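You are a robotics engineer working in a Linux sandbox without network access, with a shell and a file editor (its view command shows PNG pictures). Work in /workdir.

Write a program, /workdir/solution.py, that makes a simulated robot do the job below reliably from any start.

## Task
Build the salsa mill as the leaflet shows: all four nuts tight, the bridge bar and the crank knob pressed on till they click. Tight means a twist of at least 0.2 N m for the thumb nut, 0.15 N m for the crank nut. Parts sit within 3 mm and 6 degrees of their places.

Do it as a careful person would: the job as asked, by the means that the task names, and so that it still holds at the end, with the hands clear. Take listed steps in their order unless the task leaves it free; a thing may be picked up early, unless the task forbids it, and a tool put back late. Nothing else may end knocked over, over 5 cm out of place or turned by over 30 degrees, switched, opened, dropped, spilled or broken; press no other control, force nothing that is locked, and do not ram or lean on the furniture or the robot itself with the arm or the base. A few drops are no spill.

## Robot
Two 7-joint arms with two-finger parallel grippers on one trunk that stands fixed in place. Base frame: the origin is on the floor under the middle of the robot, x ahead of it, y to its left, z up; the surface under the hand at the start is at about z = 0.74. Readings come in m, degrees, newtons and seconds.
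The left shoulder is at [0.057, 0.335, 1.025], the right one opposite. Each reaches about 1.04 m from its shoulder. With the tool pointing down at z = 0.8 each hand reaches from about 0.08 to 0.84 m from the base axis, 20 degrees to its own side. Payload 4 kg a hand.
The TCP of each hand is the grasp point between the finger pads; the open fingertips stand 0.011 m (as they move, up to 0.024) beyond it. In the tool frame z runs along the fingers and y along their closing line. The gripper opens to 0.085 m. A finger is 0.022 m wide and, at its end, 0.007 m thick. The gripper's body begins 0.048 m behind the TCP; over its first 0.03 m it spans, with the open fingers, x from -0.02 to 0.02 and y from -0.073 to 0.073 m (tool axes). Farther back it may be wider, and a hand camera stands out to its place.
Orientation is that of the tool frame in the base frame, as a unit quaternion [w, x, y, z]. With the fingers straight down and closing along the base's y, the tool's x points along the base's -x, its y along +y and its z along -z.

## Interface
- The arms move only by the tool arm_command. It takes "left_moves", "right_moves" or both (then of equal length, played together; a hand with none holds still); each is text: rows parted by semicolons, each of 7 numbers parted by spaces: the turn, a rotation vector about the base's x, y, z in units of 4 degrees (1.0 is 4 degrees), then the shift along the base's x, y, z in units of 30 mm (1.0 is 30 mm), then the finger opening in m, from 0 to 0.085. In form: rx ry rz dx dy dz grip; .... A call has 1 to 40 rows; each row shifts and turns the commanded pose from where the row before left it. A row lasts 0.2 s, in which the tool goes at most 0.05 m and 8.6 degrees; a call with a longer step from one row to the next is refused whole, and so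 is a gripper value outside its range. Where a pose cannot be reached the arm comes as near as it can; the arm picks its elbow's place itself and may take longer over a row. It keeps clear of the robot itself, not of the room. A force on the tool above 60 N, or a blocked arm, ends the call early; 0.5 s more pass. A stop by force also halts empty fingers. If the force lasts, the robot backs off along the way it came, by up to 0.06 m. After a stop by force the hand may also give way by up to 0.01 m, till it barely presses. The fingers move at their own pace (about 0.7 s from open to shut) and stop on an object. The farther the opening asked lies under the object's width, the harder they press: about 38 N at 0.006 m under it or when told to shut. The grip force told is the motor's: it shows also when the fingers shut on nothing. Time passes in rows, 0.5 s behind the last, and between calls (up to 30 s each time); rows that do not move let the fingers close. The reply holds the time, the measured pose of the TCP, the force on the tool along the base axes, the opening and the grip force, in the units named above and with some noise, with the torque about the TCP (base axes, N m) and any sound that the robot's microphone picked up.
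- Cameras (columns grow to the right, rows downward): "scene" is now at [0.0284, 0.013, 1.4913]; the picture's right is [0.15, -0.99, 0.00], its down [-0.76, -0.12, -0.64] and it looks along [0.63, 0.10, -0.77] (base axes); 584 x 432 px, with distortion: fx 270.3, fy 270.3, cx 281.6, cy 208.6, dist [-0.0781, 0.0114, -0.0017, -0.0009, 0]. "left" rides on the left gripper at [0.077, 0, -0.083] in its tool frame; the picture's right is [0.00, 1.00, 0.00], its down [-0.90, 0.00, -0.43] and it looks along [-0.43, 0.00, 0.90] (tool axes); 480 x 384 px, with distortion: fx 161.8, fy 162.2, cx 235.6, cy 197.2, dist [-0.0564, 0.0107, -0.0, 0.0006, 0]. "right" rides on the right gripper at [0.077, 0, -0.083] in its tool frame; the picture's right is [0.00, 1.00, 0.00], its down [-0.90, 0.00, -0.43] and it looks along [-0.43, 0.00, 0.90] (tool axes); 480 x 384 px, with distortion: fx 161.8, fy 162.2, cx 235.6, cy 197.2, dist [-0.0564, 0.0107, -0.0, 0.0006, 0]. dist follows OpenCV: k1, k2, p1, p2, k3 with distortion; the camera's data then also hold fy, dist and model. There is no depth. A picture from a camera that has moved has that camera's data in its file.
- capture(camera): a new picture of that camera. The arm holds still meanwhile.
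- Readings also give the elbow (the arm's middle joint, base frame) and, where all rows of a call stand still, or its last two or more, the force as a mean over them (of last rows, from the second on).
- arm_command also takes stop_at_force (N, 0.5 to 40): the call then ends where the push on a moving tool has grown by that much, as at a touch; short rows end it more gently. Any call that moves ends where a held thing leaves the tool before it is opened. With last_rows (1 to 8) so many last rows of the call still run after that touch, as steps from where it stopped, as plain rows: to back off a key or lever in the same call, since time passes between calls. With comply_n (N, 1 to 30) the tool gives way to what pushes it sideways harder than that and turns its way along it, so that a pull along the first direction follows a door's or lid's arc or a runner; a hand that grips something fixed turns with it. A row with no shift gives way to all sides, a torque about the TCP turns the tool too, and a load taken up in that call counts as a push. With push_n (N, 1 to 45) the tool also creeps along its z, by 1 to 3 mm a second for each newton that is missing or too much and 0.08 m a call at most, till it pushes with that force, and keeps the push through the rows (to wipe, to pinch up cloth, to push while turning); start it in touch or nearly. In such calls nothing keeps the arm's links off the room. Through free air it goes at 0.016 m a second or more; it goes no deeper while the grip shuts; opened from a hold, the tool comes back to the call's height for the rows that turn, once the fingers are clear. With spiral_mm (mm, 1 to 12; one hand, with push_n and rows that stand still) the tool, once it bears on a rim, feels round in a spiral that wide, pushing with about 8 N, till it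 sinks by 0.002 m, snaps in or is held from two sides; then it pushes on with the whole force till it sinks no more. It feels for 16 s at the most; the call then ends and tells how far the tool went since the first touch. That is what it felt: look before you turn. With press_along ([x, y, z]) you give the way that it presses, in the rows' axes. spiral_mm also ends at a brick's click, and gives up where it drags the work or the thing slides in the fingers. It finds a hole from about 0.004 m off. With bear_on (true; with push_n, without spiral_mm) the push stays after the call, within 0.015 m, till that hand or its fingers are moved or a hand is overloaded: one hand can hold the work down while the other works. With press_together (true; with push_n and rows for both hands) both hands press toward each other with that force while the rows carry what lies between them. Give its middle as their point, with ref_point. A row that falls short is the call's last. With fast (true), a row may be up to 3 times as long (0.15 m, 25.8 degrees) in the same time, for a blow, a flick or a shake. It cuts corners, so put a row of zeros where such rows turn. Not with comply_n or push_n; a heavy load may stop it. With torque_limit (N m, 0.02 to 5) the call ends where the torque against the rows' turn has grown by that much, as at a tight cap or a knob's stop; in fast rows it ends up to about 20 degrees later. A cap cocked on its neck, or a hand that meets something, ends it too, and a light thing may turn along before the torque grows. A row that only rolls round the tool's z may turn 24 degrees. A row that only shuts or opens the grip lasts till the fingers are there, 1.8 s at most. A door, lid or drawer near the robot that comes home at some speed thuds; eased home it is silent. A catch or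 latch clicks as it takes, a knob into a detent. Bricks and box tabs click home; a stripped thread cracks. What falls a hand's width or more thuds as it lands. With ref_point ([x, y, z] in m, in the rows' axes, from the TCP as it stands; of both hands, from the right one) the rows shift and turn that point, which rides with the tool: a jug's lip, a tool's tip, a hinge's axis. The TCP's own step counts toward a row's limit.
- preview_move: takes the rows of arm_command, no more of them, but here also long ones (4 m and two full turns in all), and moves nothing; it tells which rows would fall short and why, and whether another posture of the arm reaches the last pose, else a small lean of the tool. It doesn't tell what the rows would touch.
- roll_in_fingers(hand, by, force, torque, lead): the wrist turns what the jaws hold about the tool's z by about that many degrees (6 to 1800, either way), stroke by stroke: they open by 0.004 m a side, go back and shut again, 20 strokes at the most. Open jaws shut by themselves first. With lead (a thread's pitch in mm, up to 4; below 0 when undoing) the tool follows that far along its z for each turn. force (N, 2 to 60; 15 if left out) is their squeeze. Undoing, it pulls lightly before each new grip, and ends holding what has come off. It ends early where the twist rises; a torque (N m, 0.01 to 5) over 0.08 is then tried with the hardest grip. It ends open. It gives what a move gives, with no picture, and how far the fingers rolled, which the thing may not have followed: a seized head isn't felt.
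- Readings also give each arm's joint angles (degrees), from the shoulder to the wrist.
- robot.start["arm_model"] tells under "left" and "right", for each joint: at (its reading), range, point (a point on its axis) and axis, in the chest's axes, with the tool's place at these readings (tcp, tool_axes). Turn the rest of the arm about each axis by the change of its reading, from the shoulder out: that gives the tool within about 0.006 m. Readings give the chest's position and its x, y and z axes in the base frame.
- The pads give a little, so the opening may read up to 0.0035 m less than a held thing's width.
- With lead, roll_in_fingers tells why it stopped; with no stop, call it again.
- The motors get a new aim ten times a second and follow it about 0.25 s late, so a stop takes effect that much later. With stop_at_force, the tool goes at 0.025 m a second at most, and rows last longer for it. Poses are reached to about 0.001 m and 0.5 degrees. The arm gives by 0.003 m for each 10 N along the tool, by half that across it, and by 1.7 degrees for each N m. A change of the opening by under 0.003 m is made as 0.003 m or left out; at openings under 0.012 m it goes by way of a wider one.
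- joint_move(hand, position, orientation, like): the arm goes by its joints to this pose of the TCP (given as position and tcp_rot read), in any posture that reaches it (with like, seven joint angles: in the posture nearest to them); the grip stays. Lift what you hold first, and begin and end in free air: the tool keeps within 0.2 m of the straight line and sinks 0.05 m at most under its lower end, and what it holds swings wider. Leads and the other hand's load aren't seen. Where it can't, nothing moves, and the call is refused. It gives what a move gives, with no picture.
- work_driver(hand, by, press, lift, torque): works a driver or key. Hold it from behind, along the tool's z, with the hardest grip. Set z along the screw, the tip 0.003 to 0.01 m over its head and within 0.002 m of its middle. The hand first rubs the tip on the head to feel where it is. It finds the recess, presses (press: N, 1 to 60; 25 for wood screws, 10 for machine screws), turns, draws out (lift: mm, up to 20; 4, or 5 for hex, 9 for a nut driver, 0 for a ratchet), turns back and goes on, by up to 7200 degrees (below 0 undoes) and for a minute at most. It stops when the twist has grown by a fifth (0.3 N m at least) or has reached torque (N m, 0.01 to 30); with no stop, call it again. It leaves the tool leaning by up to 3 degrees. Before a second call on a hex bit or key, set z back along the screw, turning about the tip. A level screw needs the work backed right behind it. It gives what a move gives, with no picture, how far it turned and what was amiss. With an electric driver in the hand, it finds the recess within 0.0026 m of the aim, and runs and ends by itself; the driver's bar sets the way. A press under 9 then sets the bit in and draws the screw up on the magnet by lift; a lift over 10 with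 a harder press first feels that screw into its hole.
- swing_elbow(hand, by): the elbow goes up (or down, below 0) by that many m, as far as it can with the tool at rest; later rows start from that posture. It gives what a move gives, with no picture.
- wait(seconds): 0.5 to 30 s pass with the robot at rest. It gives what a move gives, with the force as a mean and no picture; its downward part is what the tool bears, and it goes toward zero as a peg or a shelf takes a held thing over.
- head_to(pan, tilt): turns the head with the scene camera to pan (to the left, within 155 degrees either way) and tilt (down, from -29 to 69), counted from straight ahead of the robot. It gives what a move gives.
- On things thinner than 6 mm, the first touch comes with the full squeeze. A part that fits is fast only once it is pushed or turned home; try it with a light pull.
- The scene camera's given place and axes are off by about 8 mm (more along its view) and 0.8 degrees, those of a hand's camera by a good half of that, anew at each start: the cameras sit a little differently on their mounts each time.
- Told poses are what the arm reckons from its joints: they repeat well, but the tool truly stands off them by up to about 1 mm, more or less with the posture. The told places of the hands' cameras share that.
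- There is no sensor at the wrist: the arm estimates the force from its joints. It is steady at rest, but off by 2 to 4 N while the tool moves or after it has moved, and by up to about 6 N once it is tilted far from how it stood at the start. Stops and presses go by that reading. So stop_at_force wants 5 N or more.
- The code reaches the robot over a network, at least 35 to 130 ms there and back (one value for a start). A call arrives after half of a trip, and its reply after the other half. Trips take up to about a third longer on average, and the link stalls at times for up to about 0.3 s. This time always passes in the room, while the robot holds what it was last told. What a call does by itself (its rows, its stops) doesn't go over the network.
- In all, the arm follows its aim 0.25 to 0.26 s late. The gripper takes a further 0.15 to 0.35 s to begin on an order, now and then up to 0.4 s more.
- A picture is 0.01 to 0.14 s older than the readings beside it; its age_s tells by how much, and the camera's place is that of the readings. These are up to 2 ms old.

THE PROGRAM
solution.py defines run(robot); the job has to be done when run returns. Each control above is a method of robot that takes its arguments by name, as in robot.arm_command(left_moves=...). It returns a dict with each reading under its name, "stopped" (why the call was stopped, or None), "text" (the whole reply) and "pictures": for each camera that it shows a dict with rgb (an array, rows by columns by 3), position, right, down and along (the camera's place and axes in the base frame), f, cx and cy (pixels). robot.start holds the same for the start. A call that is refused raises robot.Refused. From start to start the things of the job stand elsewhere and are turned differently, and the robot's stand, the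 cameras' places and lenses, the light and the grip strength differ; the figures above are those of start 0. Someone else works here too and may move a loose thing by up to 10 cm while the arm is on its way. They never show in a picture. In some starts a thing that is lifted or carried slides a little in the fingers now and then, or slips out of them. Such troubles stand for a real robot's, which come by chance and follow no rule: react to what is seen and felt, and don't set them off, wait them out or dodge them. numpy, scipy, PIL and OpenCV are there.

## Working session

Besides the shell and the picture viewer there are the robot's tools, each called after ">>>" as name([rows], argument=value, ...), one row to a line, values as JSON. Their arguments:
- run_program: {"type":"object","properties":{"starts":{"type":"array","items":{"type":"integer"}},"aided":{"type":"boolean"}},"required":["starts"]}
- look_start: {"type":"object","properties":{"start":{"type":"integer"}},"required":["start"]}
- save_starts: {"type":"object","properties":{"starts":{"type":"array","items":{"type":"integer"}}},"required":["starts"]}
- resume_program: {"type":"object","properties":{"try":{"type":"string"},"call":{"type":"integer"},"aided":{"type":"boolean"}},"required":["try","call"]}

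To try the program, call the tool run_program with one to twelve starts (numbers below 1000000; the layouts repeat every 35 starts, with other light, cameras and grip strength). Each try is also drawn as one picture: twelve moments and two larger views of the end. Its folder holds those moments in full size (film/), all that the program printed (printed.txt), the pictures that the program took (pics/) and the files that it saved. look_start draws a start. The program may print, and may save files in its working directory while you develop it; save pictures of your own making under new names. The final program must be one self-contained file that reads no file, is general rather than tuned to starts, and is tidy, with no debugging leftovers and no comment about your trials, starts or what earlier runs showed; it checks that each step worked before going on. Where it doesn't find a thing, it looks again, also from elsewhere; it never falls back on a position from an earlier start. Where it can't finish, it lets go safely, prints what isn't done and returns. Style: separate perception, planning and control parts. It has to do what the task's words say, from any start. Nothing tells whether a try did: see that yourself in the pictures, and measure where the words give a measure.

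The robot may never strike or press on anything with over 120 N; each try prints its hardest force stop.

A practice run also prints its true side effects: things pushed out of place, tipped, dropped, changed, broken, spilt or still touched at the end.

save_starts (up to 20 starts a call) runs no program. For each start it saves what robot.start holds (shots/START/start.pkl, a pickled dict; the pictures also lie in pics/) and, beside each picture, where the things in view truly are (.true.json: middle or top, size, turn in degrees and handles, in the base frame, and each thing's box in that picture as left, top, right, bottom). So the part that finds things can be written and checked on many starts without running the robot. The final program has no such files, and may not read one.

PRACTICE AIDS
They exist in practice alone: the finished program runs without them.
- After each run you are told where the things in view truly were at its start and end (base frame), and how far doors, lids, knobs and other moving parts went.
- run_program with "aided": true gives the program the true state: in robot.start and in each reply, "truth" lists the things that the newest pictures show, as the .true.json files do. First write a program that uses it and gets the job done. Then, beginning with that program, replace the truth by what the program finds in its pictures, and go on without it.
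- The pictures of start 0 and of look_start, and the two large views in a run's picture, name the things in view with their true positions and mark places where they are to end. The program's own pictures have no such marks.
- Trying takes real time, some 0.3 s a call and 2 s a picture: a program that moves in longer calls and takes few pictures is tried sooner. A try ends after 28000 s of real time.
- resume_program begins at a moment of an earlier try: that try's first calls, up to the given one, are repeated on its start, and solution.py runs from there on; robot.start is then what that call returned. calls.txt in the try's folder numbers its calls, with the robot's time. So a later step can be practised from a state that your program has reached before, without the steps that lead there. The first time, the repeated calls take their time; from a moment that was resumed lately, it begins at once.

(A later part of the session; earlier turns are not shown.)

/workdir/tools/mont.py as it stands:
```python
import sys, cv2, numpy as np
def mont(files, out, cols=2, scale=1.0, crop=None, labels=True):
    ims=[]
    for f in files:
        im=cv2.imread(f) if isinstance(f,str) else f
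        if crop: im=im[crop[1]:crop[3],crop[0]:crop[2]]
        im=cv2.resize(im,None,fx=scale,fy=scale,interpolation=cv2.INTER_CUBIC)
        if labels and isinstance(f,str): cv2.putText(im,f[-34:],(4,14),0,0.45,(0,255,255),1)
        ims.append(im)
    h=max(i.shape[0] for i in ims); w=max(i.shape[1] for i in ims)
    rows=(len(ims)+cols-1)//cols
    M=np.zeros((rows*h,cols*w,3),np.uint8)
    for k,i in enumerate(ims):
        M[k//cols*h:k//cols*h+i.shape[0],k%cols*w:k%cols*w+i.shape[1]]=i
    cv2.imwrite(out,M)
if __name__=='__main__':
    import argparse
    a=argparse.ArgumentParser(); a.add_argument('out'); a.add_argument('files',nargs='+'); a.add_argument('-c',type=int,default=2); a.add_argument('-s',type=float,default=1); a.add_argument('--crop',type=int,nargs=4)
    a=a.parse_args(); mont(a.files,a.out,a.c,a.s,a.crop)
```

View /workdir/view/m.png

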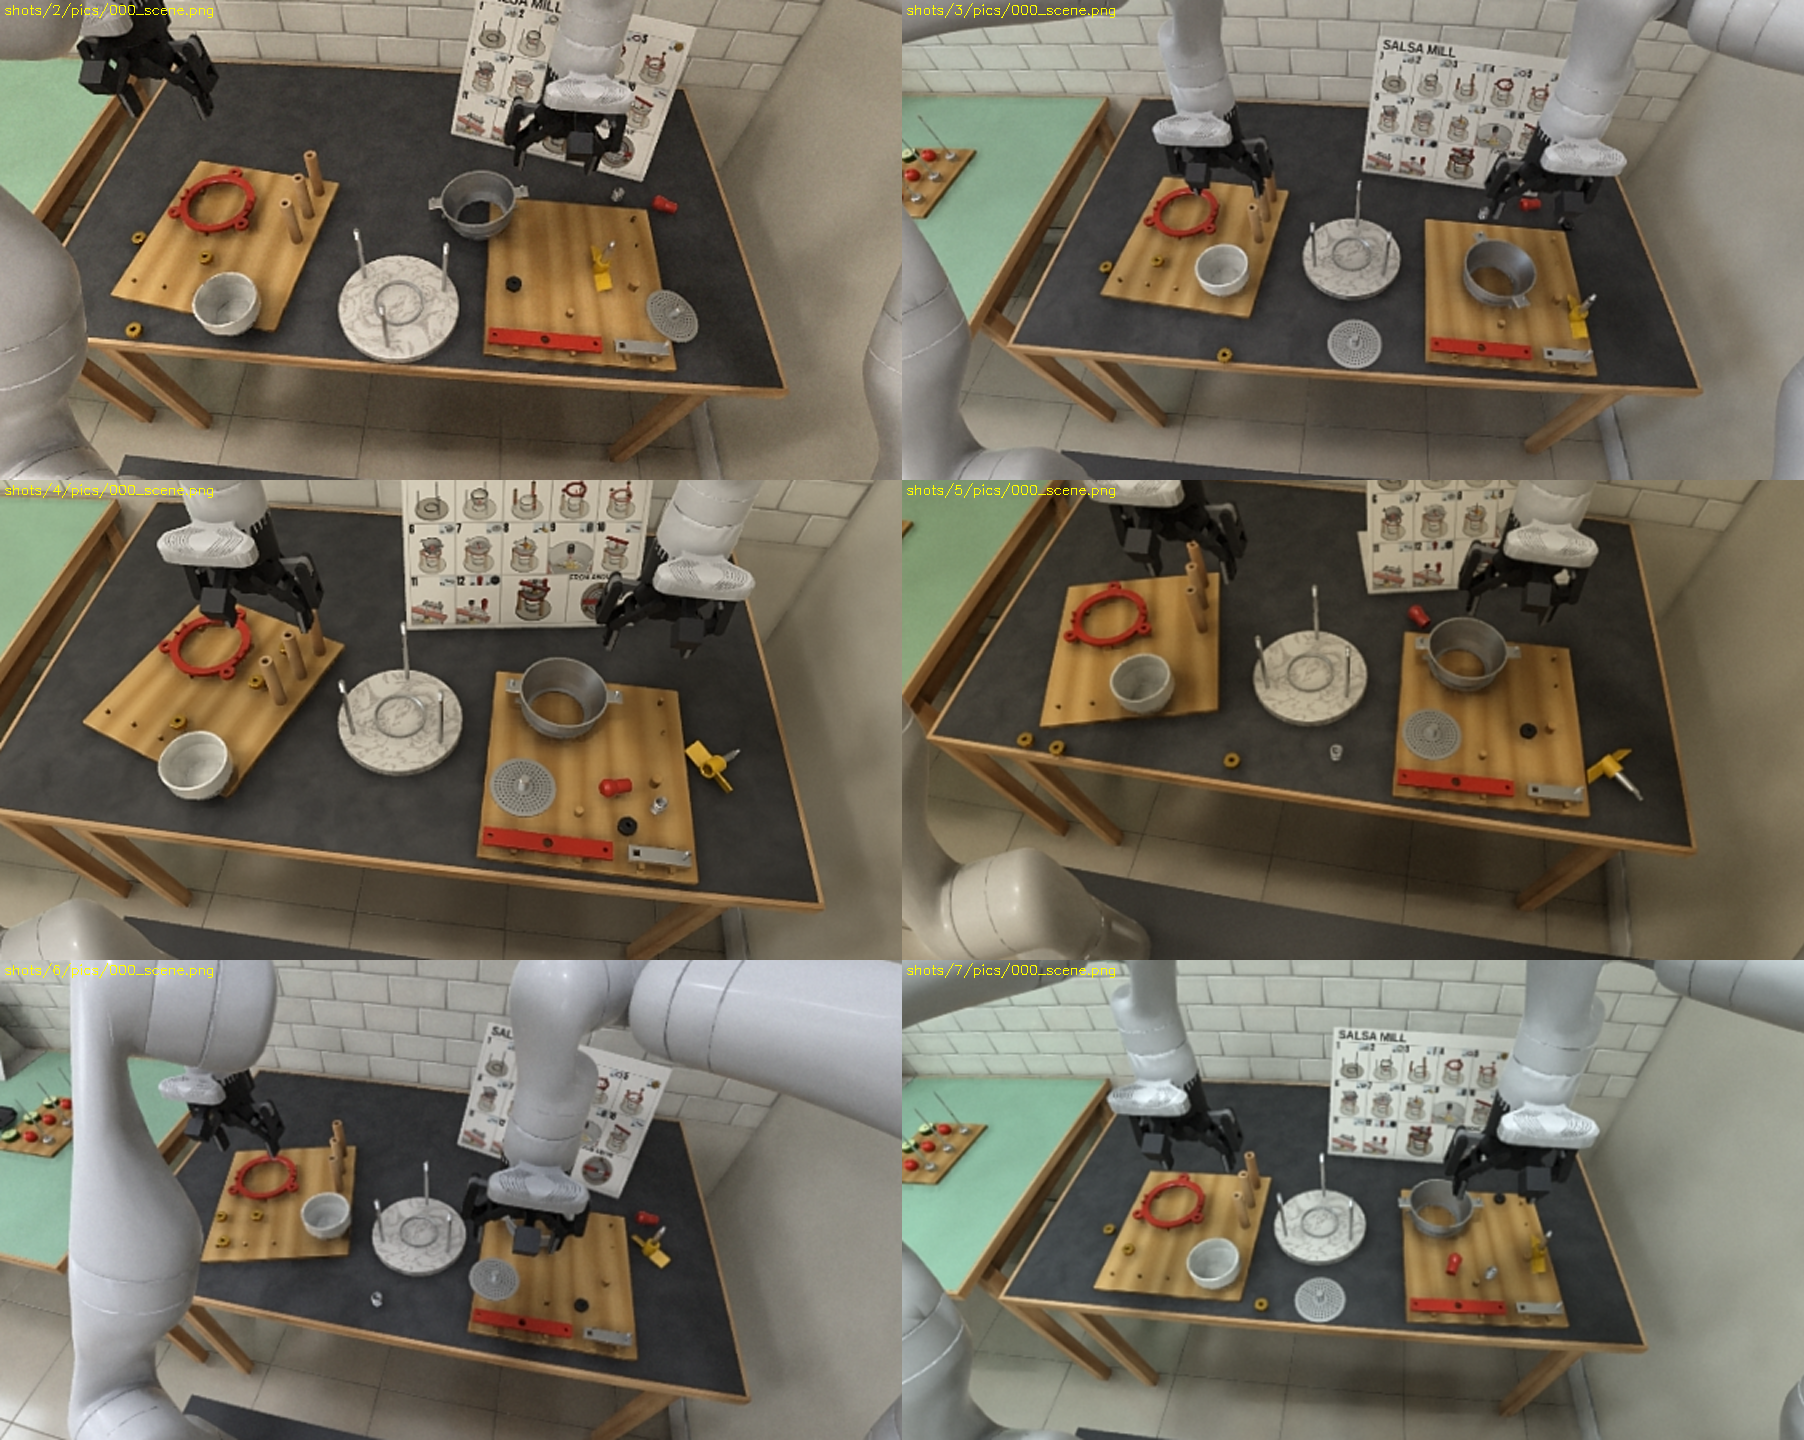

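```bash
cd /workdir; cat > tools/base.py <<'EOF'
import numpy as np, cv2, pickle, os, time
from scipy.spatial.transform import Rotation as Rot
np.set_printoptions(precision=4, suppress=True, linewidth=160)
DOWN = np.diag([-1.0, 1.0, -1.0])
def Rz(d): return Rot.from_euler('z', d, degrees=True).as_matrix()
def Ry(d): return Rot.from_euler('y', d, degrees=True).as_matrix()
def Rx(d): return Rot.from_euler('x', d, degrees=True).as_matrix()
def q2R(q): return Rot.from_quat([q[1], q[2], q[3], q[0]]).as_matrix()
def R2q(R):
    q = Rot.from_matrix(R).as_quat(); return [float(q[3]), float(q[0]), float(q[1]), float(q[2])]
class Cam:
    def __init__(s, p):
        s.rgb = p.get('rgb'); s.p = np.array(p['position'], float)
        s.R = np.array([p['right'], p['down'], p['along']], float).T
        s.K = np.array([[p['f'], 0, p['cx']], [0, p.get('fy', p['f']), p['cy']], [0, 0, 1.0]])
        s.d = np.array(p.get('dist', [0]*5), float)
    def project(s, P):
        Q = (np.atleast_2d(P) - s.p) @ s.R
        x, y = Q[:, 0]/Q[:, 2], Q[:, 1]/Q[:, 2]; r2 = x*x+y*y; k1, k2, p1, p2, k3 = s.d
        g = 1+k1*r2+k2*r2*r2+k3*r2**3
        return np.c_[s.K[0, 0]*(x*g+2*p1*x*y+p2*(r2+2*x*x))+s.K[0, 2], s.K[1, 1]*(y*g+p1*(r2+2*y*y)+2*p2*x*y)+s.K[1, 2]]
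    def rays(s, uv):
        n = cv2.undistortPointsIter(np.array(uv, float).reshape(-1, 1, 2), s.K, s.d, None, None, (3, 40, 1e-9)).reshape(-1, 2)
        d = np.c_[n, np.ones(len(n))] @ s.R.T
        return d/np.linalg.norm(d, axis=1, keepdims=True)
    def on_z(s, uv, z):
        d = s.rays(uv); return s.p + d*((z-s.p[2])/d[:, 2])[:, None]
EOF
python3 - <<'EOF'
import sys; sys.path.insert(0,'/workdir/tools')
from base import *
s=pickle.load(open('/workdir/shots/0/start.pkl','rb'))
c=Cam(s['pictures']['scene'])
print(c.on_z([[286,163],[330,167]],0.74))
d=c.rays([[295,87],[365,92]]); 
for x in (0.93,0.97,1.0,1.05): print(c.p+d*((x-c.p[0])/d[:,0])[:,None])
s=pickle.load(open('/workdir/shots/4/start.pkl','rb'))
c=Cam(s['pictures']['scene'])
print(c.on_z([[405/1.6+10,150/1.6+40],[640/1.6+10,143/1.6+40]],0.74))
EOF
```

```text
[[ 0.8974  0.1282  0.74  ]
 [ 0.901  -0.0567  0.74  ]]
[[ 0.93    0.1054  1.0562]
 [ 0.93   -0.1314  1.0592]]
[[ 0.97    0.1095  1.0369]
 [ 0.97   -0.1379  1.04  ]]
[[ 1.      0.1126  1.0224]
 [ 1.     -0.1427  1.0256]]
[[ 1.05    0.1177  0.9983]
 [ 1.05   -0.1507  1.0017]]
[[ 0.7174  0.1548  0.74  ]
 [ 0.7943 -0.2751  0.74  ]]
```

```bash
cd /workdir; cat > tools/dev.py <<'EOF'
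class Dev:
    def __init__(s, robot):
        s.r = robot; s.last = robot.start; s.n = 0
        s.grip = {h: min(0.085, robot.start[h+'_gripper_width']) for h in ('left', 'right')}
    def pose(s, h): return np.array(s.last[h+'_position']), q2R(s.last[h+'_tcp_rot'])
    def say(s, tag, h):
        L = s.last
        print(f"[{tag}] t={L['t']:.1f} p={np.array(L[h+'_position'])} F={np.array(L[h+'_wrist_force'])} T={np.array(L[h+'_torque'])} w={L[h+'_gripper_width']} gf={L[h+'_gripper_force']} stop={L['stopped']}")
        extra = [l for l in L['text'].split('\n') if not l.startswith(('left_', 'right_', 't:', 'chest', 'head'))]
        if extra: print('    ', extra)
    def move(s, h, p=None, R=None, grip=None, step=0.04, turn=7.5, tail=0, tag=None, **kw):
        p0, R0 = s.pose(h)
        p = p0 if p is None else np.array(p, float); R = R0 if R is None else R
        if grip is not None: s.grip[h] = grip
        rv = np.degrees(Rot.from_matrix(R @ R0.T).as_rotvec()); dp = p-p0
        n = max(1, int(np.ceil(max(np.linalg.norm(dp)/step, np.linalg.norm(rv)/turn))))
        row = ' '.join(f'{v:.5f}' for v in [*(rv/n/4), *(dp/n/0.03), s.grip[h]])
        rows = [row]*n+[f'0 0 0 0 0 0 {s.grip[h]}']*tail
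        while rows:
            s.last = s.r.arm_command(**{h+'_moves': '; '.join(rows[:40])}, **kw); rows = rows[40:]
            if s.last['stopped']: break
        if tag: s.say(tag, h)
        return s.last
    def shot(s, cam, name=None):
        r = s.r.capture(camera=cam); p = r['pictures'][cam]
        if name: pickle.dump({'pic': p, 'r': {k: v for k, v in r.items() if k != 'pictures'}}, open(name+'.pkl', 'wb'))
        return Cam(p)
EOF
cat > exp.py <<'EOF'
def run(robot):
    d = Dev(robot)
    print(os.getcwd(), os.listdir('.'), os.path.exists('/workdir/tools'))
    print([a for a in dir(robot) if not a.startswith('_')])
    A = np.array([0.7174, 0.1548, 0.74]); B = np.array([0.7943, -0.2751, 0.74])
    u = (B-A)/np.linalg.norm(B-A); n = np.array([-u[1], u[0], 0]); yaw = np.degrees(np.arctan2(n[1], n[0]))
    print(u, n, yaw)
    d.move('left', [0.4, 0.45, 1.1], tag='park')
    R = Rz(yaw) @ Ry(-30) @ DOWN
    print(R)
    d.move('right', [0.55, -0.1, 1.1], R, tag='a')
    d.shot('scene', 'sc0'); d.shot('right', 'r0')
    k = 0
    for z, off in ((1.03, -0.0), (0.95, -0.02), (0.87, -0.045)):
        for a in ((0.05, 0.135, 0.22, 0.305, 0.39) if k != 5 else (0.39, 0.305, 0.22, 0.135, 0.05)):
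            if z < 0.9 and a < 0.1: a = 0.1
            p = A+u*a+n*off; p[2] = z
            if z < 0.9: p[2] = 0.90
            d.move('right', p, R, tag=f'v{k}', stop_at_force=15) if k in (0,5,10) else d.move('right', p, R, tag=f'v{k}')
            d.shot('right', f'leaf{k}'); k += 1
EOF
cat tools/base.py tools/dev.py exp.py > solution.py
```

```text
(no output)
```

>>> run_program(starts=[4], aided=true)

```text
start 4: the program ran to its end; ended at 42 s after 34 calls; force stops 0; side effects: none; picture: runs/003_start4/film.png
truly, at the start (base frame, m): mill base middle [0.525, 0.135, 0.814], turned -90.0 degrees; catch bowl middle [0.38, 0.414, 0.781], turned -121.0 degrees; mill leg middle [0.652, 0.299, 0.802], turned -110.0 degrees; mill leg middle [0.596, 0.319, 0.802], turned -110.0 degrees; mill leg middle [0.539, 0.339, 0.802], turned -110.0 degrees; carrier ring middle [0.646, 0.487, 0.772], turned -110.0 degrees; hopper middle [0.567, -0.116, 0.789], turned -91.0 degrees; sieve disc middle [0.424, -0.065, 0.765], turned -91.0 degrees; paddle rotor middle [0.509, -0.38, 0.751], turned 38.0 degrees; coil spring middle [0.41, -0.265, 0.763], turned -167.0 degrees; crank arm middle [0.327, -0.256, 0.78], turned -91.0 degrees; thumb nut middle [0.566, 0.387, 0.76], turned -19.0 degrees; thumb nut middle [0.646, 0.355, 0.76], turned -148.0 degrees; thumb nut middle [0.47, 0.489, 0.76], turned 27.0 degrees; bridge bar middle [0.33, -0.102, 0.768], turned -91.0 degrees; crank nut middle [0.372, -0.217, 0.76], turned -13.0 degrees
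truly, at the end (base frame, m): mill base middle [0.525, 0.135, 0.814], turned -90.0 degrees; catch bowl middle [0.38, 0.414, 0.781], turned -121.0 degrees; mill leg middle [0.652, 0.299, 0.802], turned -110.0 degrees; mill leg middle [0.596, 0.319, 0.802], turned -110.0 degrees; mill leg middle [0.539, 0.339, 0.802], turned -110.0 degrees; carrier ring middle [0.646, 0.487, 0.772], turned -110.0 degrees; hopper middle [0.567, -0.116, 0.789], turned -91.0 degrees; sieve disc middle [0.424, -0.065, 0.765], turned -91.0 degrees; paddle rotor middle [0.509, -0.38, 0.751], turned 38.0 degrees; coil spring middle [0.41, -0.265, 0.763], turned -167.0 degrees; crank arm middle [0.327, -0.256, 0.78], turned -91.0 degrees; thumb nut middle [0.566, 0.387, 0.76], turned -19.0 degrees; thumb nut middle [0.646, 0.355, 0.76], turned -148.0 degrees; thumb nut middle [0.47, 0.489, 0.76], turned 27.0 degrees; bridge bar middle [0.33, -0.102, 0.768], turned -91.0 degrees; crank nut middle [0.372, -0.217, 0.76], turned -13.0 degrees
18.0 p=[0.7416 0.0222 1.0287] F=[ 0.7 -1.  -1.5] T=[ 0.03 -0.02  0.04] w=0.0853 gf=0.0 stop=None
     ["right joints allow a turn about the tool's z of: [340.0, -40.0]"]
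[v2] t=19.3 p=[ 0.7551 -0.0603  1.0307] F=[-0.3 -0.7 -2. ] T=[ 0.04 -0.17 -0.02] w=0.0853 gf=0.2 stop=None
     ["right joints allow a turn about the tool's z of: [360.0, -30.0]"]
[v3] t=20.7 p=[ 0.7715 -0.147   1.0297] F=[ 0.6  0.  -2.2] T=[-0.19  0.03  0.03] w=0.0853 gf=0.1 stop=None
     ["right joints allow a turn about the tool's z of: [360.0, -30.0]"]
[v4] t=22.1 p=[ 0.7866 -0.2293  1.0299] F=[-0.2 -0.6 -1.2] T=[ 0.09  0.04 -0.09] w=0.0853 gf=0.1 stop=None
     ["right joints allow a turn about the tool's z of: [360.0, -20.0]"]
[v5] t=26.8 p=[ 0.7667 -0.2335  0.9515] F=[-0.4 -0.2 -2.6] T=[-0.07 -0.23 -0.25] w=0.0853 gf=0.0 stop=None
     ["right joints allow a turn about the tool's z of: [360.0, -30.0]"]
[v6] t=28.1 p=[ 0.752 -0.149  0.95 ] F=[-0.2 -0.5 -1.3] T=[ 0.06 -0.19 -0.06] w=0.0853 gf=0.0 stop=None
     ["right joints allow a turn about the tool's z of: [360.0, -40.0]"]
[v7] t=29.3 p=[ 0.7361 -0.0657  0.9493] F=[ 0.4 -1.1 -2.1] T=[ 0.07 -0.22 -0.01] w=0.0853 gf=0.2 stop=None
     ["right joints allow a turn about the tool's z of: [360.0, -40.0]"]
[v8] t=31.3 p=[0.7211 0.0185 0.9502] F=[ 0.5 -0.6 -1.9] T=[ 0.13 -0.05 -0.18] w=0.0853 gf=0.0 stop=None
     ["right joints allow a turn about the tool's z of: [360.0, -50.0]"]
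[v9] t=32.7 p=[0.7068 0.1022 0.9504] F=[ 0.2 -0.1 -1.8] T=[-0.1  -0.22 -0.14] w=0.0853 gf=0.0 stop=None
     ["right joints allow a turn about the tool's z of: [340.0, -50.0]"]
[v10] t=37.1 p=[0.6909 0.0494 0.8998] F=[-0.1  0.  -1. ] T=[-0.08 -0.04 -0.12] w=0.0853 gf=0.0 stop=None
     ["right joints allow a turn about the tool's z of: [360.0, -60.0]"]
[v11] t=38.2 p=[0.6963 0.0133 0.8996] F=[ 0.6 -0.4 -2.2] T=[ 0.01 -0.06 -0.04] w=0.0853 gf=0.0 stop=None
     ["right joints allow a turn about the tool's z of: [360.0, -60.0]"]
[v12] t=39.4 p=[ 0.7111 -0.0686  0.9002] F=[ 1.1  0.6 -1.5] T=[-0.01  0.03 -0.15] w=0.0853 gf=0.1 stop=None
     ["right joints allow a turn about the tool's z of: [360.0, -50.0]"]
[v13] t=40.7 p=[ 0.7273 -0.1533  0.8996] F=[-1.2  0.1 -1. ] T=[-0.07  0.   -0.13] w=0.0853 gf=0.1 stop=None
     ["right joints allow a turn about the tool's z of: [360.0, -50.0]"]
[v14] t=42.1 p=[ 0.7413 -0.2382  0.8992] F=[ 0.7 -0.2 -0.9] T=[-0.08  0.   -0.2 ] w=0.0853 gf=0.0 stop=None
     ["right joints allow a turn about the tool's z of: [360.0, -40.0]"]
```

```bash
cd /workdir; ls runs/003_start4 runs/003_start4/*/ | head -70; head -12 runs/003_start4/printed.txt; head -5 runs/003_start4/calls.txt | cut -c1-300
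```

```text
runs/003_start4:
calls.txt
film
film.png
leaf0.pkl
leaf1.pkl
leaf10.pkl
leaf11.pkl
leaf12.pkl
leaf13.pkl
leaf14.pkl
leaf2.pkl
leaf3.pkl
leaf4.pkl
leaf5.pkl
leaf6.pkl
leaf7.pkl
leaf8.pkl
leaf9.pkl
pics
printed.txt
r0.pkl
sc0.pkl
solution.py

runs/003_start4/film/:
00_0s.png
01_4s.png
02_4s.png
03_16s.png
04_22s.png
05_22s.png
06_28s.png
07_28s.png
08_37s.png
09_42s.png
10_42s.png
11_42s.png

runs/003_start4/pics/:
000_left.json
000_left.png
000_right.json
000_right.png
000_scene.json
000_scene.png
003_scene.json
003_scene.png
004_right.json
004_right.png
007_right.json
007_right.png
009_right.json
009_right.png
011_right.json
011_right.png
013_right.json
013_right.png
016_right.json
016_right.png
018_right.json
018_right.png
021_right.json
021_right.png
023_right.json
023_right.png
025_right.json
025_right.png
027_right.json
027_right.png
/workdir/runs/003_start4 ['.link', 'solution.py', 'printed.txt', 'pics'] True
['Refused', 'start']
[ 0.1761 -0.9844  0.    ] [0.9844 0.1761 0.    ] 10.141738109903134
[park] t=2.5 p=[0.4013 0.4494 1.1   ] F=[-1.8 -0.4 -0.8] T=[-0.03 -0.18 -0.08] w=0.0853 gf=0.1 stop=None
     ["left joints allow a turn about the tool's z of: [40.0, -360.0]"]
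[[-0.8525 -0.1761  0.4922]
 [-0.1525  0.9844  0.088 ]
 [-0.5     0.     -0.866 ]]
[a] t=4.1 p=[ 0.5502 -0.1004  1.1   ] F=[ 1.9 -0.8 -2.5] T=[ 0.02  0.03 -0.01] w=0.0853 gf=0.1 stop=None
     ["right joints allow a turn about the tool's z of: [330.0, -60.0]"]
[v0] t=16.0 p=[0.7254 0.1059 1.0302] F=[-0.5 -0.7 -1.9] T=[ 0.13 -0.21 -0.12] w=0.0853 gf=0.1 stop=None
     ["right joints allow a turn about the tool's z of: [330.0, -30.0]"]
1 2.5 s arm_command
2 4.1 s arm_command
3 4.2 s capture
4 4.2 s capture
5 16.0 s arm_command
```

```bash
cd /workdir; python3 - <<'EOF'
import sys; sys.path.insert(0,'/workdir/tools')
from base import *
from mont import mont
ims=[]
for k in (0,2,4,6,8,12):
    p=pickle.load(open(f'runs/003_start4/leaf{k}.pkl','rb'))['pic']
    ims.append(p['rgb'][::-1,::-1,::-1].copy())
mont(ims,'view/m.png',3,1.3)
r=pickle.load(open(f'runs/003_start4/leaf2.pkl','rb'))['r']
print(r.keys()); print(r['text']); print(r.get('truth'))
EOF
```

```text
dict_keys(['stopped', 'text', 'taken', 'truth'])
taken
[{'name': 'mill base', 'centre': [0.525, 0.135, 0.814], 'size': [0.2, 0.2, 0.148], 'yaw': -90.0, 'tilt': 0, 'foot_top_z': [0.74, 0.888]}, {'name': 'catch bowl', 'centre': [0.38, 0.414, 0.781], 'size': [0.1, 0.1, 0.058], 'yaw': -121.0, 'tilt': 0, 'foot_top_z': [0.752, 0.81]}, {'name': 'mill leg', 'centre': [0.652, 0.299, 0.802], 'size': [0.022, 0.022, 0.1], 'yaw': -110.0, 'tilt': 0, 'foot_top_z': [0.752, 0.852]}, {'name': 'mill leg', 'centre': [0.596, 0.319, 0.802], 'size': [0.022, 0.022, 0.1], 'yaw': -110.0, 'tilt': 0, 'foot_top_z': [0.752, 0.852]}, {'name': 'mill leg', 'centre': [0.539, 0.339, 0.802], 'size': [0.022, 0.022, 0.1], 'yaw': -110.0, 'tilt': 0, 'foot_top_z': [0.752, 0.852]}, {'name': 'carrier ring', 'centre': [0.646, 0.487, 0.772], 'size': [0.165, 0.163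, 0.016], 'yaw': -110.0, 'tilt': 0, 'foot_top_z': [0.764, 0.78]}, {'name': 'hopper', 'centre': [0.567, -0.116, 0.789], 'size': [0.18, 0.134, 0.074], 'yaw': -91.0, 'tilt': 0, 'foot_top_z': [0.752, 0.826]}, {'name': 'sieve disc', 'centre': [0.424, -0.065, 0.765], 'size': [0.099, 0.099, 0.026], 'yaw': -91.0, 'tilt': 0, 'foot_top_z': [0.752, 0.778]}, {'name': 'paddle rotor', 'centre': [0.509, -0.38, 0.751], 'size': [0.09, 0.026, 0.086], 'yaw': 38.0, 'tilt': 101, 'foot_top_z': [0.725, 0.777]}, {'name': 'coil spring', 'centre': [0.41, -0.265, 0.763], 'size': [0.02, 0.02, 0.022], 'yaw': -167.0, 'tilt': 0, 'foot_top_z': [0.752, 0.774]}, {'name': 'crank arm', 'centre': [0.327, -0.256, 0.78], 'size': [0.086, 0.022, 0.032], 'yaw': -91.0, 'tilt': 0, 'foot_top_z': [0.764, 0.796]}, {'name': 'thumb nut', 'centre': [0.566, 0.387, 0.76], 'size': [0.026, 0.026, 0.016], 'yaw': -19.0, 'tilt': 0, 'foot_top_z': [0.752, 0.768]}, {'name': 'thumb nut', 'centre': [0.646, 0.355, 0.76], 'size': [0.026, 0.026, 0.016], 'yaw': -148.0, 'tilt': 0, 'foot_top_z': [0.752, 0.768]}, {'name': 'thumb nut', 'centre': [0.47, 0.489, 0.76], 'size': [0.026, 0.026, 0.016], 'yaw': 27.0, 'tilt': 0, 'foot_top_z': [0.752, 0.768]}, {'name': 'bridge bar', 'centre': [0.33, -0.102, 0.768], 'size': [0.18, 0.026, 0.008], 'yaw': -91.0, 'tilt': 0, 'foot_top_z': [0.764, 0.772]}, {'name': 'crank nut', 'centre': [0.372, -0.217, 0.76], 'size': [0.028, 0.028, 0.016], 'yaw': -13.0, 'tilt': 0, 'foot_top_z': [0.752, 0.768]}]
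```

View /workdir/view/m.png

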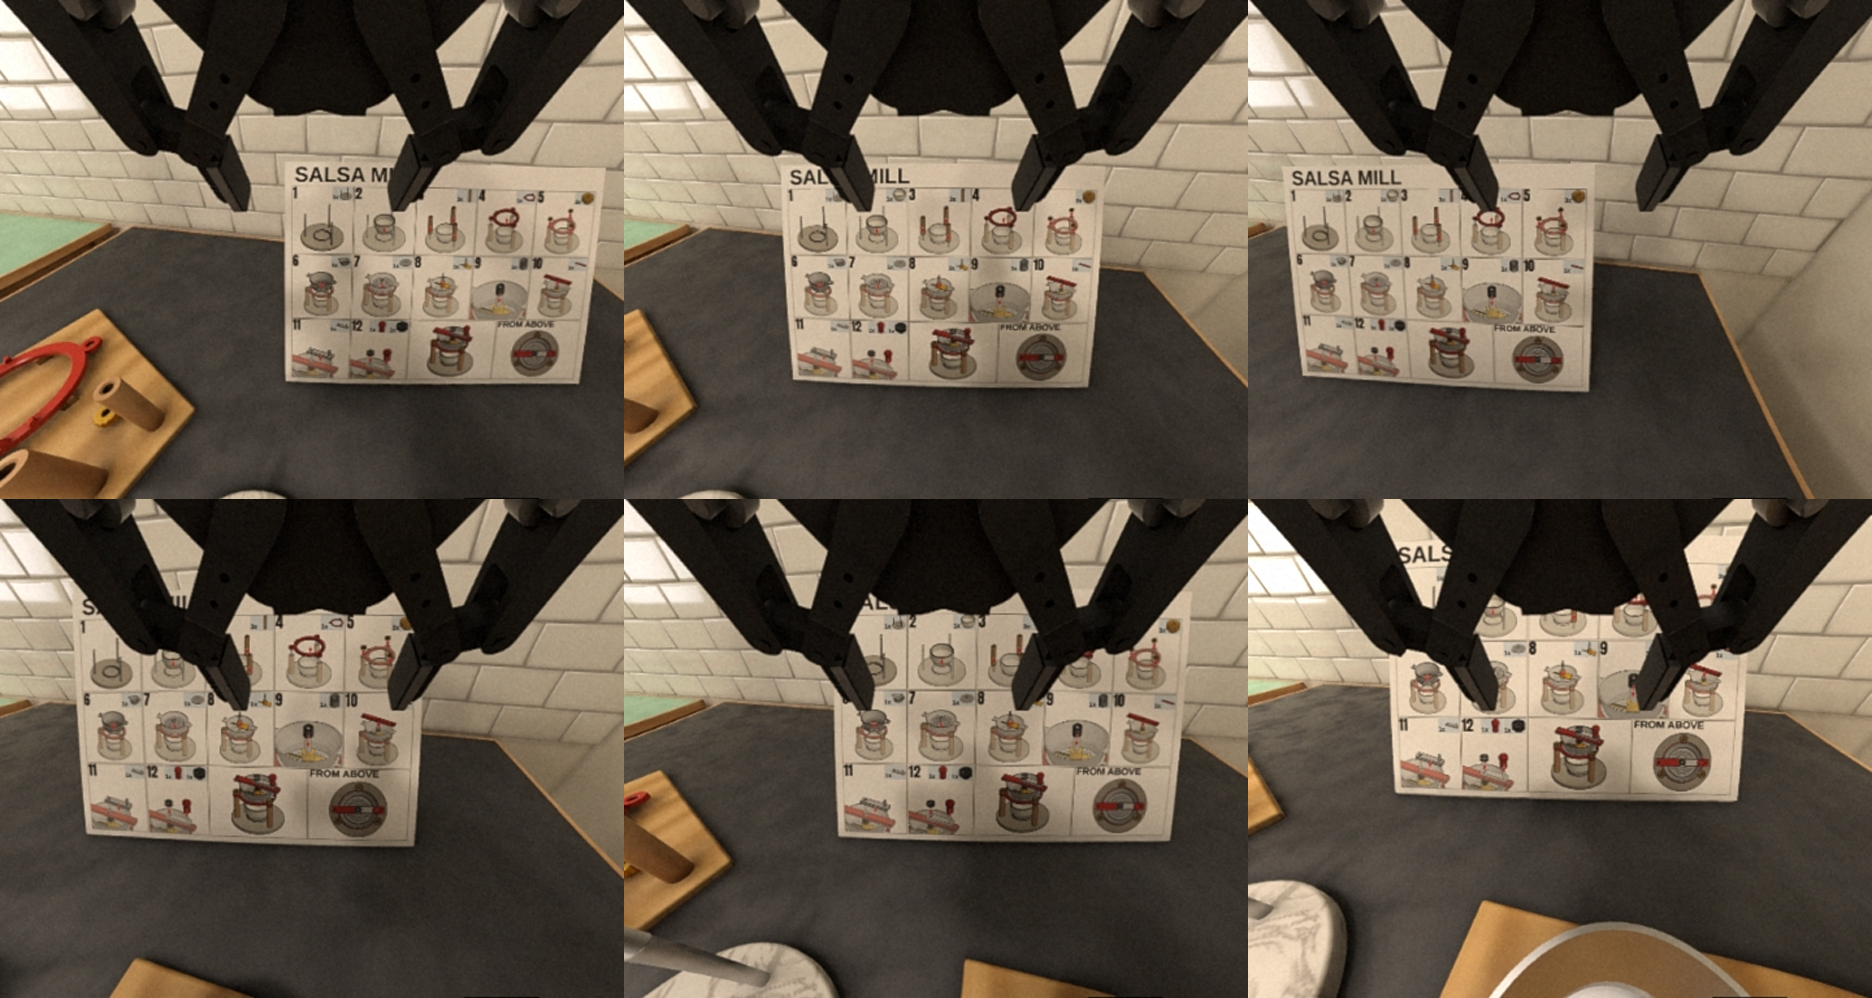

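```bash
cd /workdir; cat >> tools/base.py <<'EOF'
def triang(obs):
    A = np.zeros((3, 3)); b = np.zeros(3)
    for c, uv in obs:
        d = c.rays([uv])[0]; M = np.eye(3)-np.outer(d, d); A += M; b += M @ c.p
    return np.linalg.solve(A, b)
def load(f): return Cam(pickle.load(open(f, 'rb'))['pic'])
EOF
python3 - <<'EOF'
import sys; sys.path.insert(0,'/workdir/tools')
from base import *
c0=load('runs/003_start4/leaf0.pkl'); c4=load('runs/003_start4/leaf4.pkl')
f=lambda x,y,o:(479-((x-o)/1.3),383-y/1.3)
for a,b in (((285,162),(1282,167)),((606,169),(1595,163)),((285,381),(1303,376)),((579,384),(1589,391))):
    print(triang([(c0,f(*a,0)),(c4,f(*b,1248))]))
EOF
```

```text
[0.8848 0.1761 0.9966]
[ 0.9458 -0.2391  0.9983]
[0.7377 0.1549 0.7345]
[ 0.7992 -0.2622  0.7378]
```

```bash
cd /workdir; cat > exp.py <<'EOF'
def run(robot):
    d = Dev(robot)
    A = np.array([0.7377, 0.1549, 0.737]); B = np.array([0.7992, -0.2622, 0.737]); C = np.array([0.8848, 0.1761, 0.9966])
    u = (B-A)/np.linalg.norm(B-A); v = (C-A)/np.linalg.norm(C-A); n = np.cross(u, v); print(n)
    yaw = np.degrees(np.arctan2(-n[1], -n[0]))
    d.move('left', [0.4, 0.45, 1.1])
    R = Rz(yaw) @ Ry(-35) @ DOWN
    d.move('right', [0.65, -0.1, 1.1], R)
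    k = 0
    for j, h in enumerate((0.265, 0.18, 0.105)):
        cols = (0.05, 0.13, 0.21, 0.29, 0.37)
        for a in (cols if j != 1 else cols[::-1]):
            p = A+u*a+v*h+n*0.035
            d.move('right', p, R, tag=f'v{k}')
            d.shot('right', f'leaf{k}'); k += 1
EOF
cat tools/base.py tools/dev.py exp.py > solution.py
```

```text
(no output)
```

>>> run_program(starts=[4], aided=true)

```text
start 4: the program ran to its end; ended at 31 s after 32 calls; force stops 0; side effects: none; picture: runs/004_start4/film.png
truly, at the start (base frame, m): mill base middle [0.525, 0.135, 0.814], turned -90.0 degrees; catch bowl middle [0.38, 0.414, 0.781], turned -121.0 degrees; mill leg middle [0.652, 0.299, 0.802], turned -110.0 degrees; mill leg middle [0.596, 0.319, 0.802], turned -110.0 degrees; mill leg middle [0.539, 0.339, 0.802], turned -110.0 degrees; carrier ring middle [0.646, 0.487, 0.772], turned -110.0 degrees; hopper middle [0.567, -0.116, 0.789], turned -91.0 degrees; sieve disc middle [0.424, -0.065, 0.765], turned -91.0 degrees; paddle rotor middle [0.509, -0.38, 0.751], turned 38.0 degrees; coil spring middle [0.41, -0.265, 0.763], turned -167.0 degrees; crank arm middle [0.327, -0.256, 0.78], turned -91.0 degrees; thumb nut middle [0.566, 0.387, 0.76], turned -19.0 degrees; thumb nut middle [0.646, 0.355, 0.76], turned -148.0 degrees; thumb nut middle [0.47, 0.489, 0.76], turned 27.0 degrees; bridge bar middle [0.33, -0.102, 0.768], turned -91.0 degrees; crank nut middle [0.372, -0.217, 0.76], turned -13.0 degrees
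truly, at the end (base frame, m): mill base middle [0.525, 0.135, 0.814], turned -90.0 degrees; catch bowl middle [0.38, 0.414, 0.781], turned -121.0 degrees; mill leg middle [0.652, 0.299, 0.802], turned -110.0 degrees; mill leg middle [0.596, 0.319, 0.802], turned -110.0 degrees; mill leg middle [0.539, 0.339, 0.802], turned -110.0 degrees; carrier ring middle [0.646, 0.487, 0.772], turned -110.0 degrees; hopper middle [0.567, -0.116, 0.789], turned -91.0 degrees; sieve disc middle [0.424, -0.065, 0.765], turned -91.0 degrees; paddle rotor middle [0.509, -0.38, 0.751], turned 38.0 degrees; coil spring middle [0.41, -0.265, 0.763], turned -167.0 degrees; crank arm middle [0.327, -0.256, 0.78], turned -91.0 degrees; thumb nut middle [0.566, 0.387, 0.76], turned -19.0 degrees; thumb nut middle [0.646, 0.355, 0.76], turned -148.0 degrees; thumb nut middle [0.47, 0.489, 0.76], turned 27.0 degrees; bridge bar middle [0.33, -0.102, 0.768], turned -91.0 degrees; crank nut middle [0.372, -0.217, 0.76], turned -13.0 degrees
 arm can: row 2 (row 2: joint 4 at its end (1 is at the shoulder); short by 0.022 m and 0.0 degrees)', "right joints allow a turn about the tool's z of: [330.0, -20.0]"]
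[v2] t=11.6 p=[ 0.8683 -0.0382  0.9837] F=[ 1.1 -0.1 -3.1] T=[-0.03 -0.11  0.04] w=0.0853 gf=0.2 stop=None
     ["right joints allow a turn about the tool's z of: [340.0, -20.0]"]
[v3] t=13.2 p=[ 0.88   -0.1166  0.985 ] F=[-0.4  1.3 -1.9] T=[-0.41 -0.22 -0.29] w=0.0853 gf=0.1 stop=None
     ["right joints allow a turn about the tool's z of: [350.0, -20.0]"]
[v4] t=14.6 p=[ 0.8926 -0.198   0.9838] F=[ 0.3 -0.1 -2.2] T=[-0.22 -0.13 -0.12] w=0.0853 gf=0.1 stop=None
     ["right joints allow a turn about the tool's z of: [360.0, -10.0]"]
[v5] t=16.6 p=[ 0.8507 -0.2024  0.9113] F=[ 0.3 -0.5 -2. ] T=[-0.03 -0.18 -0.17] w=0.0853 gf=0.0 stop=None
     ["right joints allow a turn about the tool's z of: [360.0, -30.0]"]
[v6] t=17.6 p=[ 0.8383 -0.1244  0.9104] F=[ 1.1 -1.3 -2.1] T=[-0.12  0.   -0.01] w=0.0853 gf=0.0 stop=None
     ["right joints allow a turn about the tool's z of: [360.0, -30.0]"]
[v7] t=19.6 p=[ 0.8272 -0.0443  0.9122] F=[ 0.9 -1.6 -2. ] T=[ 0.03  0.12 -0.02] w=0.0853 gf=0.2 stop=None
     ["right joints allow a turn about the tool's z of: [360.0, -40.0]"]
[v8] t=21.4 p=[0.8156 0.0347 0.9091] F=[ 0.   0.2 -2.8] T=[-0.09 -0.16 -0.01] w=0.0853 gf=0.0 stop=None
     ["right joints allow a turn about the tool's z of: [350.0, -40.0]"]
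[v9] t=22.8 p=[0.8026 0.1138 0.9095] F=[-0.6  0.8 -2.6] T=[-0.02 -0.15 -0.19] w=0.0853 gf=0.0 stop=None
     ["right joints allow a turn about the tool's z of: [320.0, -30.0]"]
[v10] t=24.6 p=[0.767  0.1092 0.8456] F=[ 1.1 -0.7 -2.2] T=[-0.05 -0.16  0.  ] w=0.0853 gf=0.0 stop=None
     ["right joints allow a turn about the tool's z of: [340.0, -50.0]"]
[v11] t=26.0 p=[0.7781 0.0293 0.8469] F=[ 0.6 -0.9 -3.6] T=[-0.13 -0.15 -0.18] w=0.0853 gf=0.0 stop=None
     ["right joints allow a turn about the tool's z of: [360.0, -50.0]"]
[v12] t=27.4 p=[ 0.7897 -0.0505  0.8456] F=[ 1.8 -1.4 -1.2] T=[ 0.01  0.13 -0.05] w=0.0853 gf=0.0 stop=None
     ["right joints allow a turn about the tool's z of: [360.0, -50.0]"]
[v13] t=28.6 p=[ 0.8013 -0.129   0.8448] F=[ 0.9 -1.1 -1.8] T=[0.12 0.16 0.03] w=0.0853 gf=0.0 stop=None
     ["right joints allow a turn about the tool's z of: [360.0, -50.0]"]
[v14] t=30.6 p=[ 0.8133 -0.2074  0.8463] F=[ 1.  -1.1 -2.1] T=[-0.03 -0.01 -0.01] w=0.0853 gf=0.1 stop=None
     ["right joints allow a turn about the tool's z of: [360.0, -40.0]"]
```

```bash
cd /workdir; python3 - <<'EOF'
import sys; sys.path.insert(0,'/workdir/tools')
from base import *
from mont import mont
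ims=[]
for k in (0,1,2,3,4,9,8,7,6,5,10,11,12,13,14):
    p=pickle.load(open(f'runs/004_start4/leaf{k}.pkl','rb'))['pic']
    ims.append(cv2.convertScaleAbs(p['rgb'][::-1,::-1,::-1][110:260,180:310].copy(),alpha=1.35))
mont(ims,'view/m.png',5,3)
EOF
```

```text
(no output)
```

View /workdir/view/m.png

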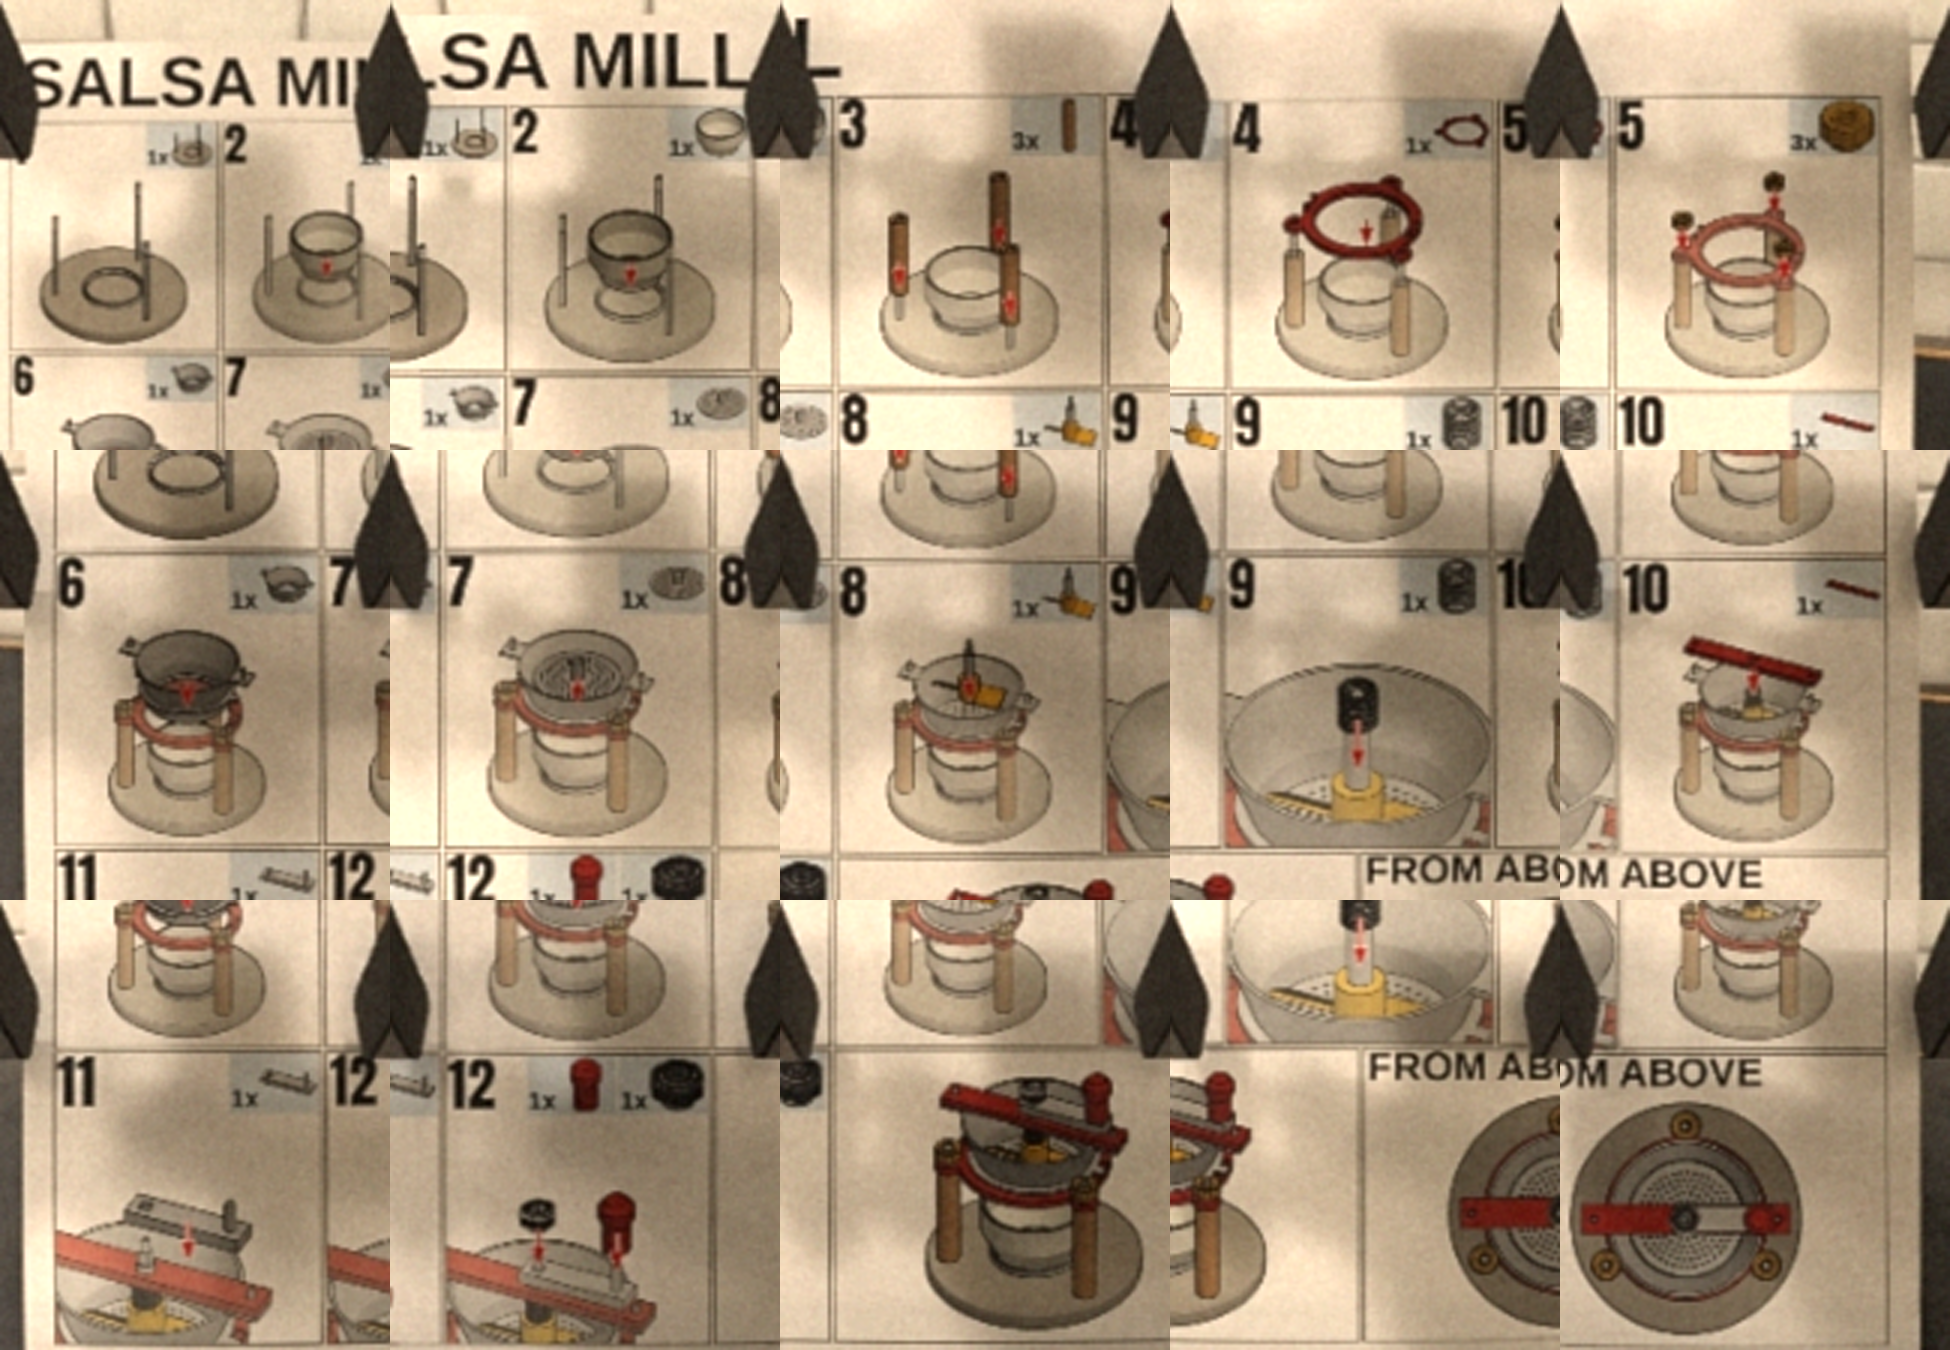

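```bash
cd /workdir; cp view/m.png view/leaflet.png; cat >> tools/dev.py <<'EOF'
    def goto(s, h, p, R, safe=0.98, tag=None):
        p0, R0 = s.pose(h); p = np.array(p, float)
        if p0[2] < safe-0.002: s.move(h, [p0[0], p0[1], safe])
        s.move(h, [p[0], p[1], max(safe, p[2])], R)
        s.move(h, p, R, tag=tag)
    def view(s, h, P, yaw, pitch, dist, up=10, name=None, safe=0.98):
        """camera `dist` from P, which shows `up` degrees off the axis (away from the fingers)"""
        R = Rz(yaw) @ Ry(-pitch) @ DOWN
        a = np.radians(25.5-up)
        p = np.array(P)-R @ (np.array([-np.sin(a), 0, np.cos(a)])*dist+np.array([0.077, 0, -0.083]))
        s.goto(h, p, R, safe)
        q = s.pose(h)[0]
        print(name, q, np.linalg.norm(q-p).round(4), s.last['stopped'])
        return s.shot(h, name)
EOF
cat > exp.py <<'EOF'
def run(robot):
    d = Dev(robot)
    T = {}
    for t in robot.start['truth']: T.setdefault(t['name'], []).append(t)
    c = lambda n, i=0: np.array(T[n][i]['centre'])
    d.move('left', [0.4, 0.5, 1.1])
    for nm, P, dist in (('hop', c('hopper'), 0.17), ('disc', c('sieve disc'), 0.135), ('rot', c('paddle rotor'), 0.135), ('spr', c('coil spring')+[0.0,0.03,0], 0.135), ('bar', c('bridge bar'), 0.14), ('arm', c('crank arm'), 0.135)):
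        for k, (yaw, pitch) in enumerate(((0, -15), (70, 10), (150, 30), (-30, 30))):
            if nm in ('bar','arm') and k == 3: yaw = 20
            d.view('right', P, yaw, pitch, dist+(0.02 if pitch > 20 else 0), up=10, name=f'{nm}{k}', safe=0.9)
    d.goto('right', [0.4, -0.3, 1.05], DOWN)
    for nm, P, dist in (('base', c('mill base'), 0.22), ('ring', c('carrier ring'), 0.16), ('bowl', c('catch bowl'), 0.15), ('leg', c('mill leg', 2)+[0,0,0.04], 0.14), ('nut', c('thumb nut', 2), 0.135)):
        for k, (yaw, pitch) in enumerate(((0, -15), (-70, 10), (-150, 30), (0, 35))):
            d.view('left', P, yaw, pitch, dist+(0.02 if pitch > 20 else 0), up=10, name=f'{nm}{k}', safe=0.95)
EOF
cat tools/base.py tools/dev.py exp.py > solution.py
```

```text
(no output)
```

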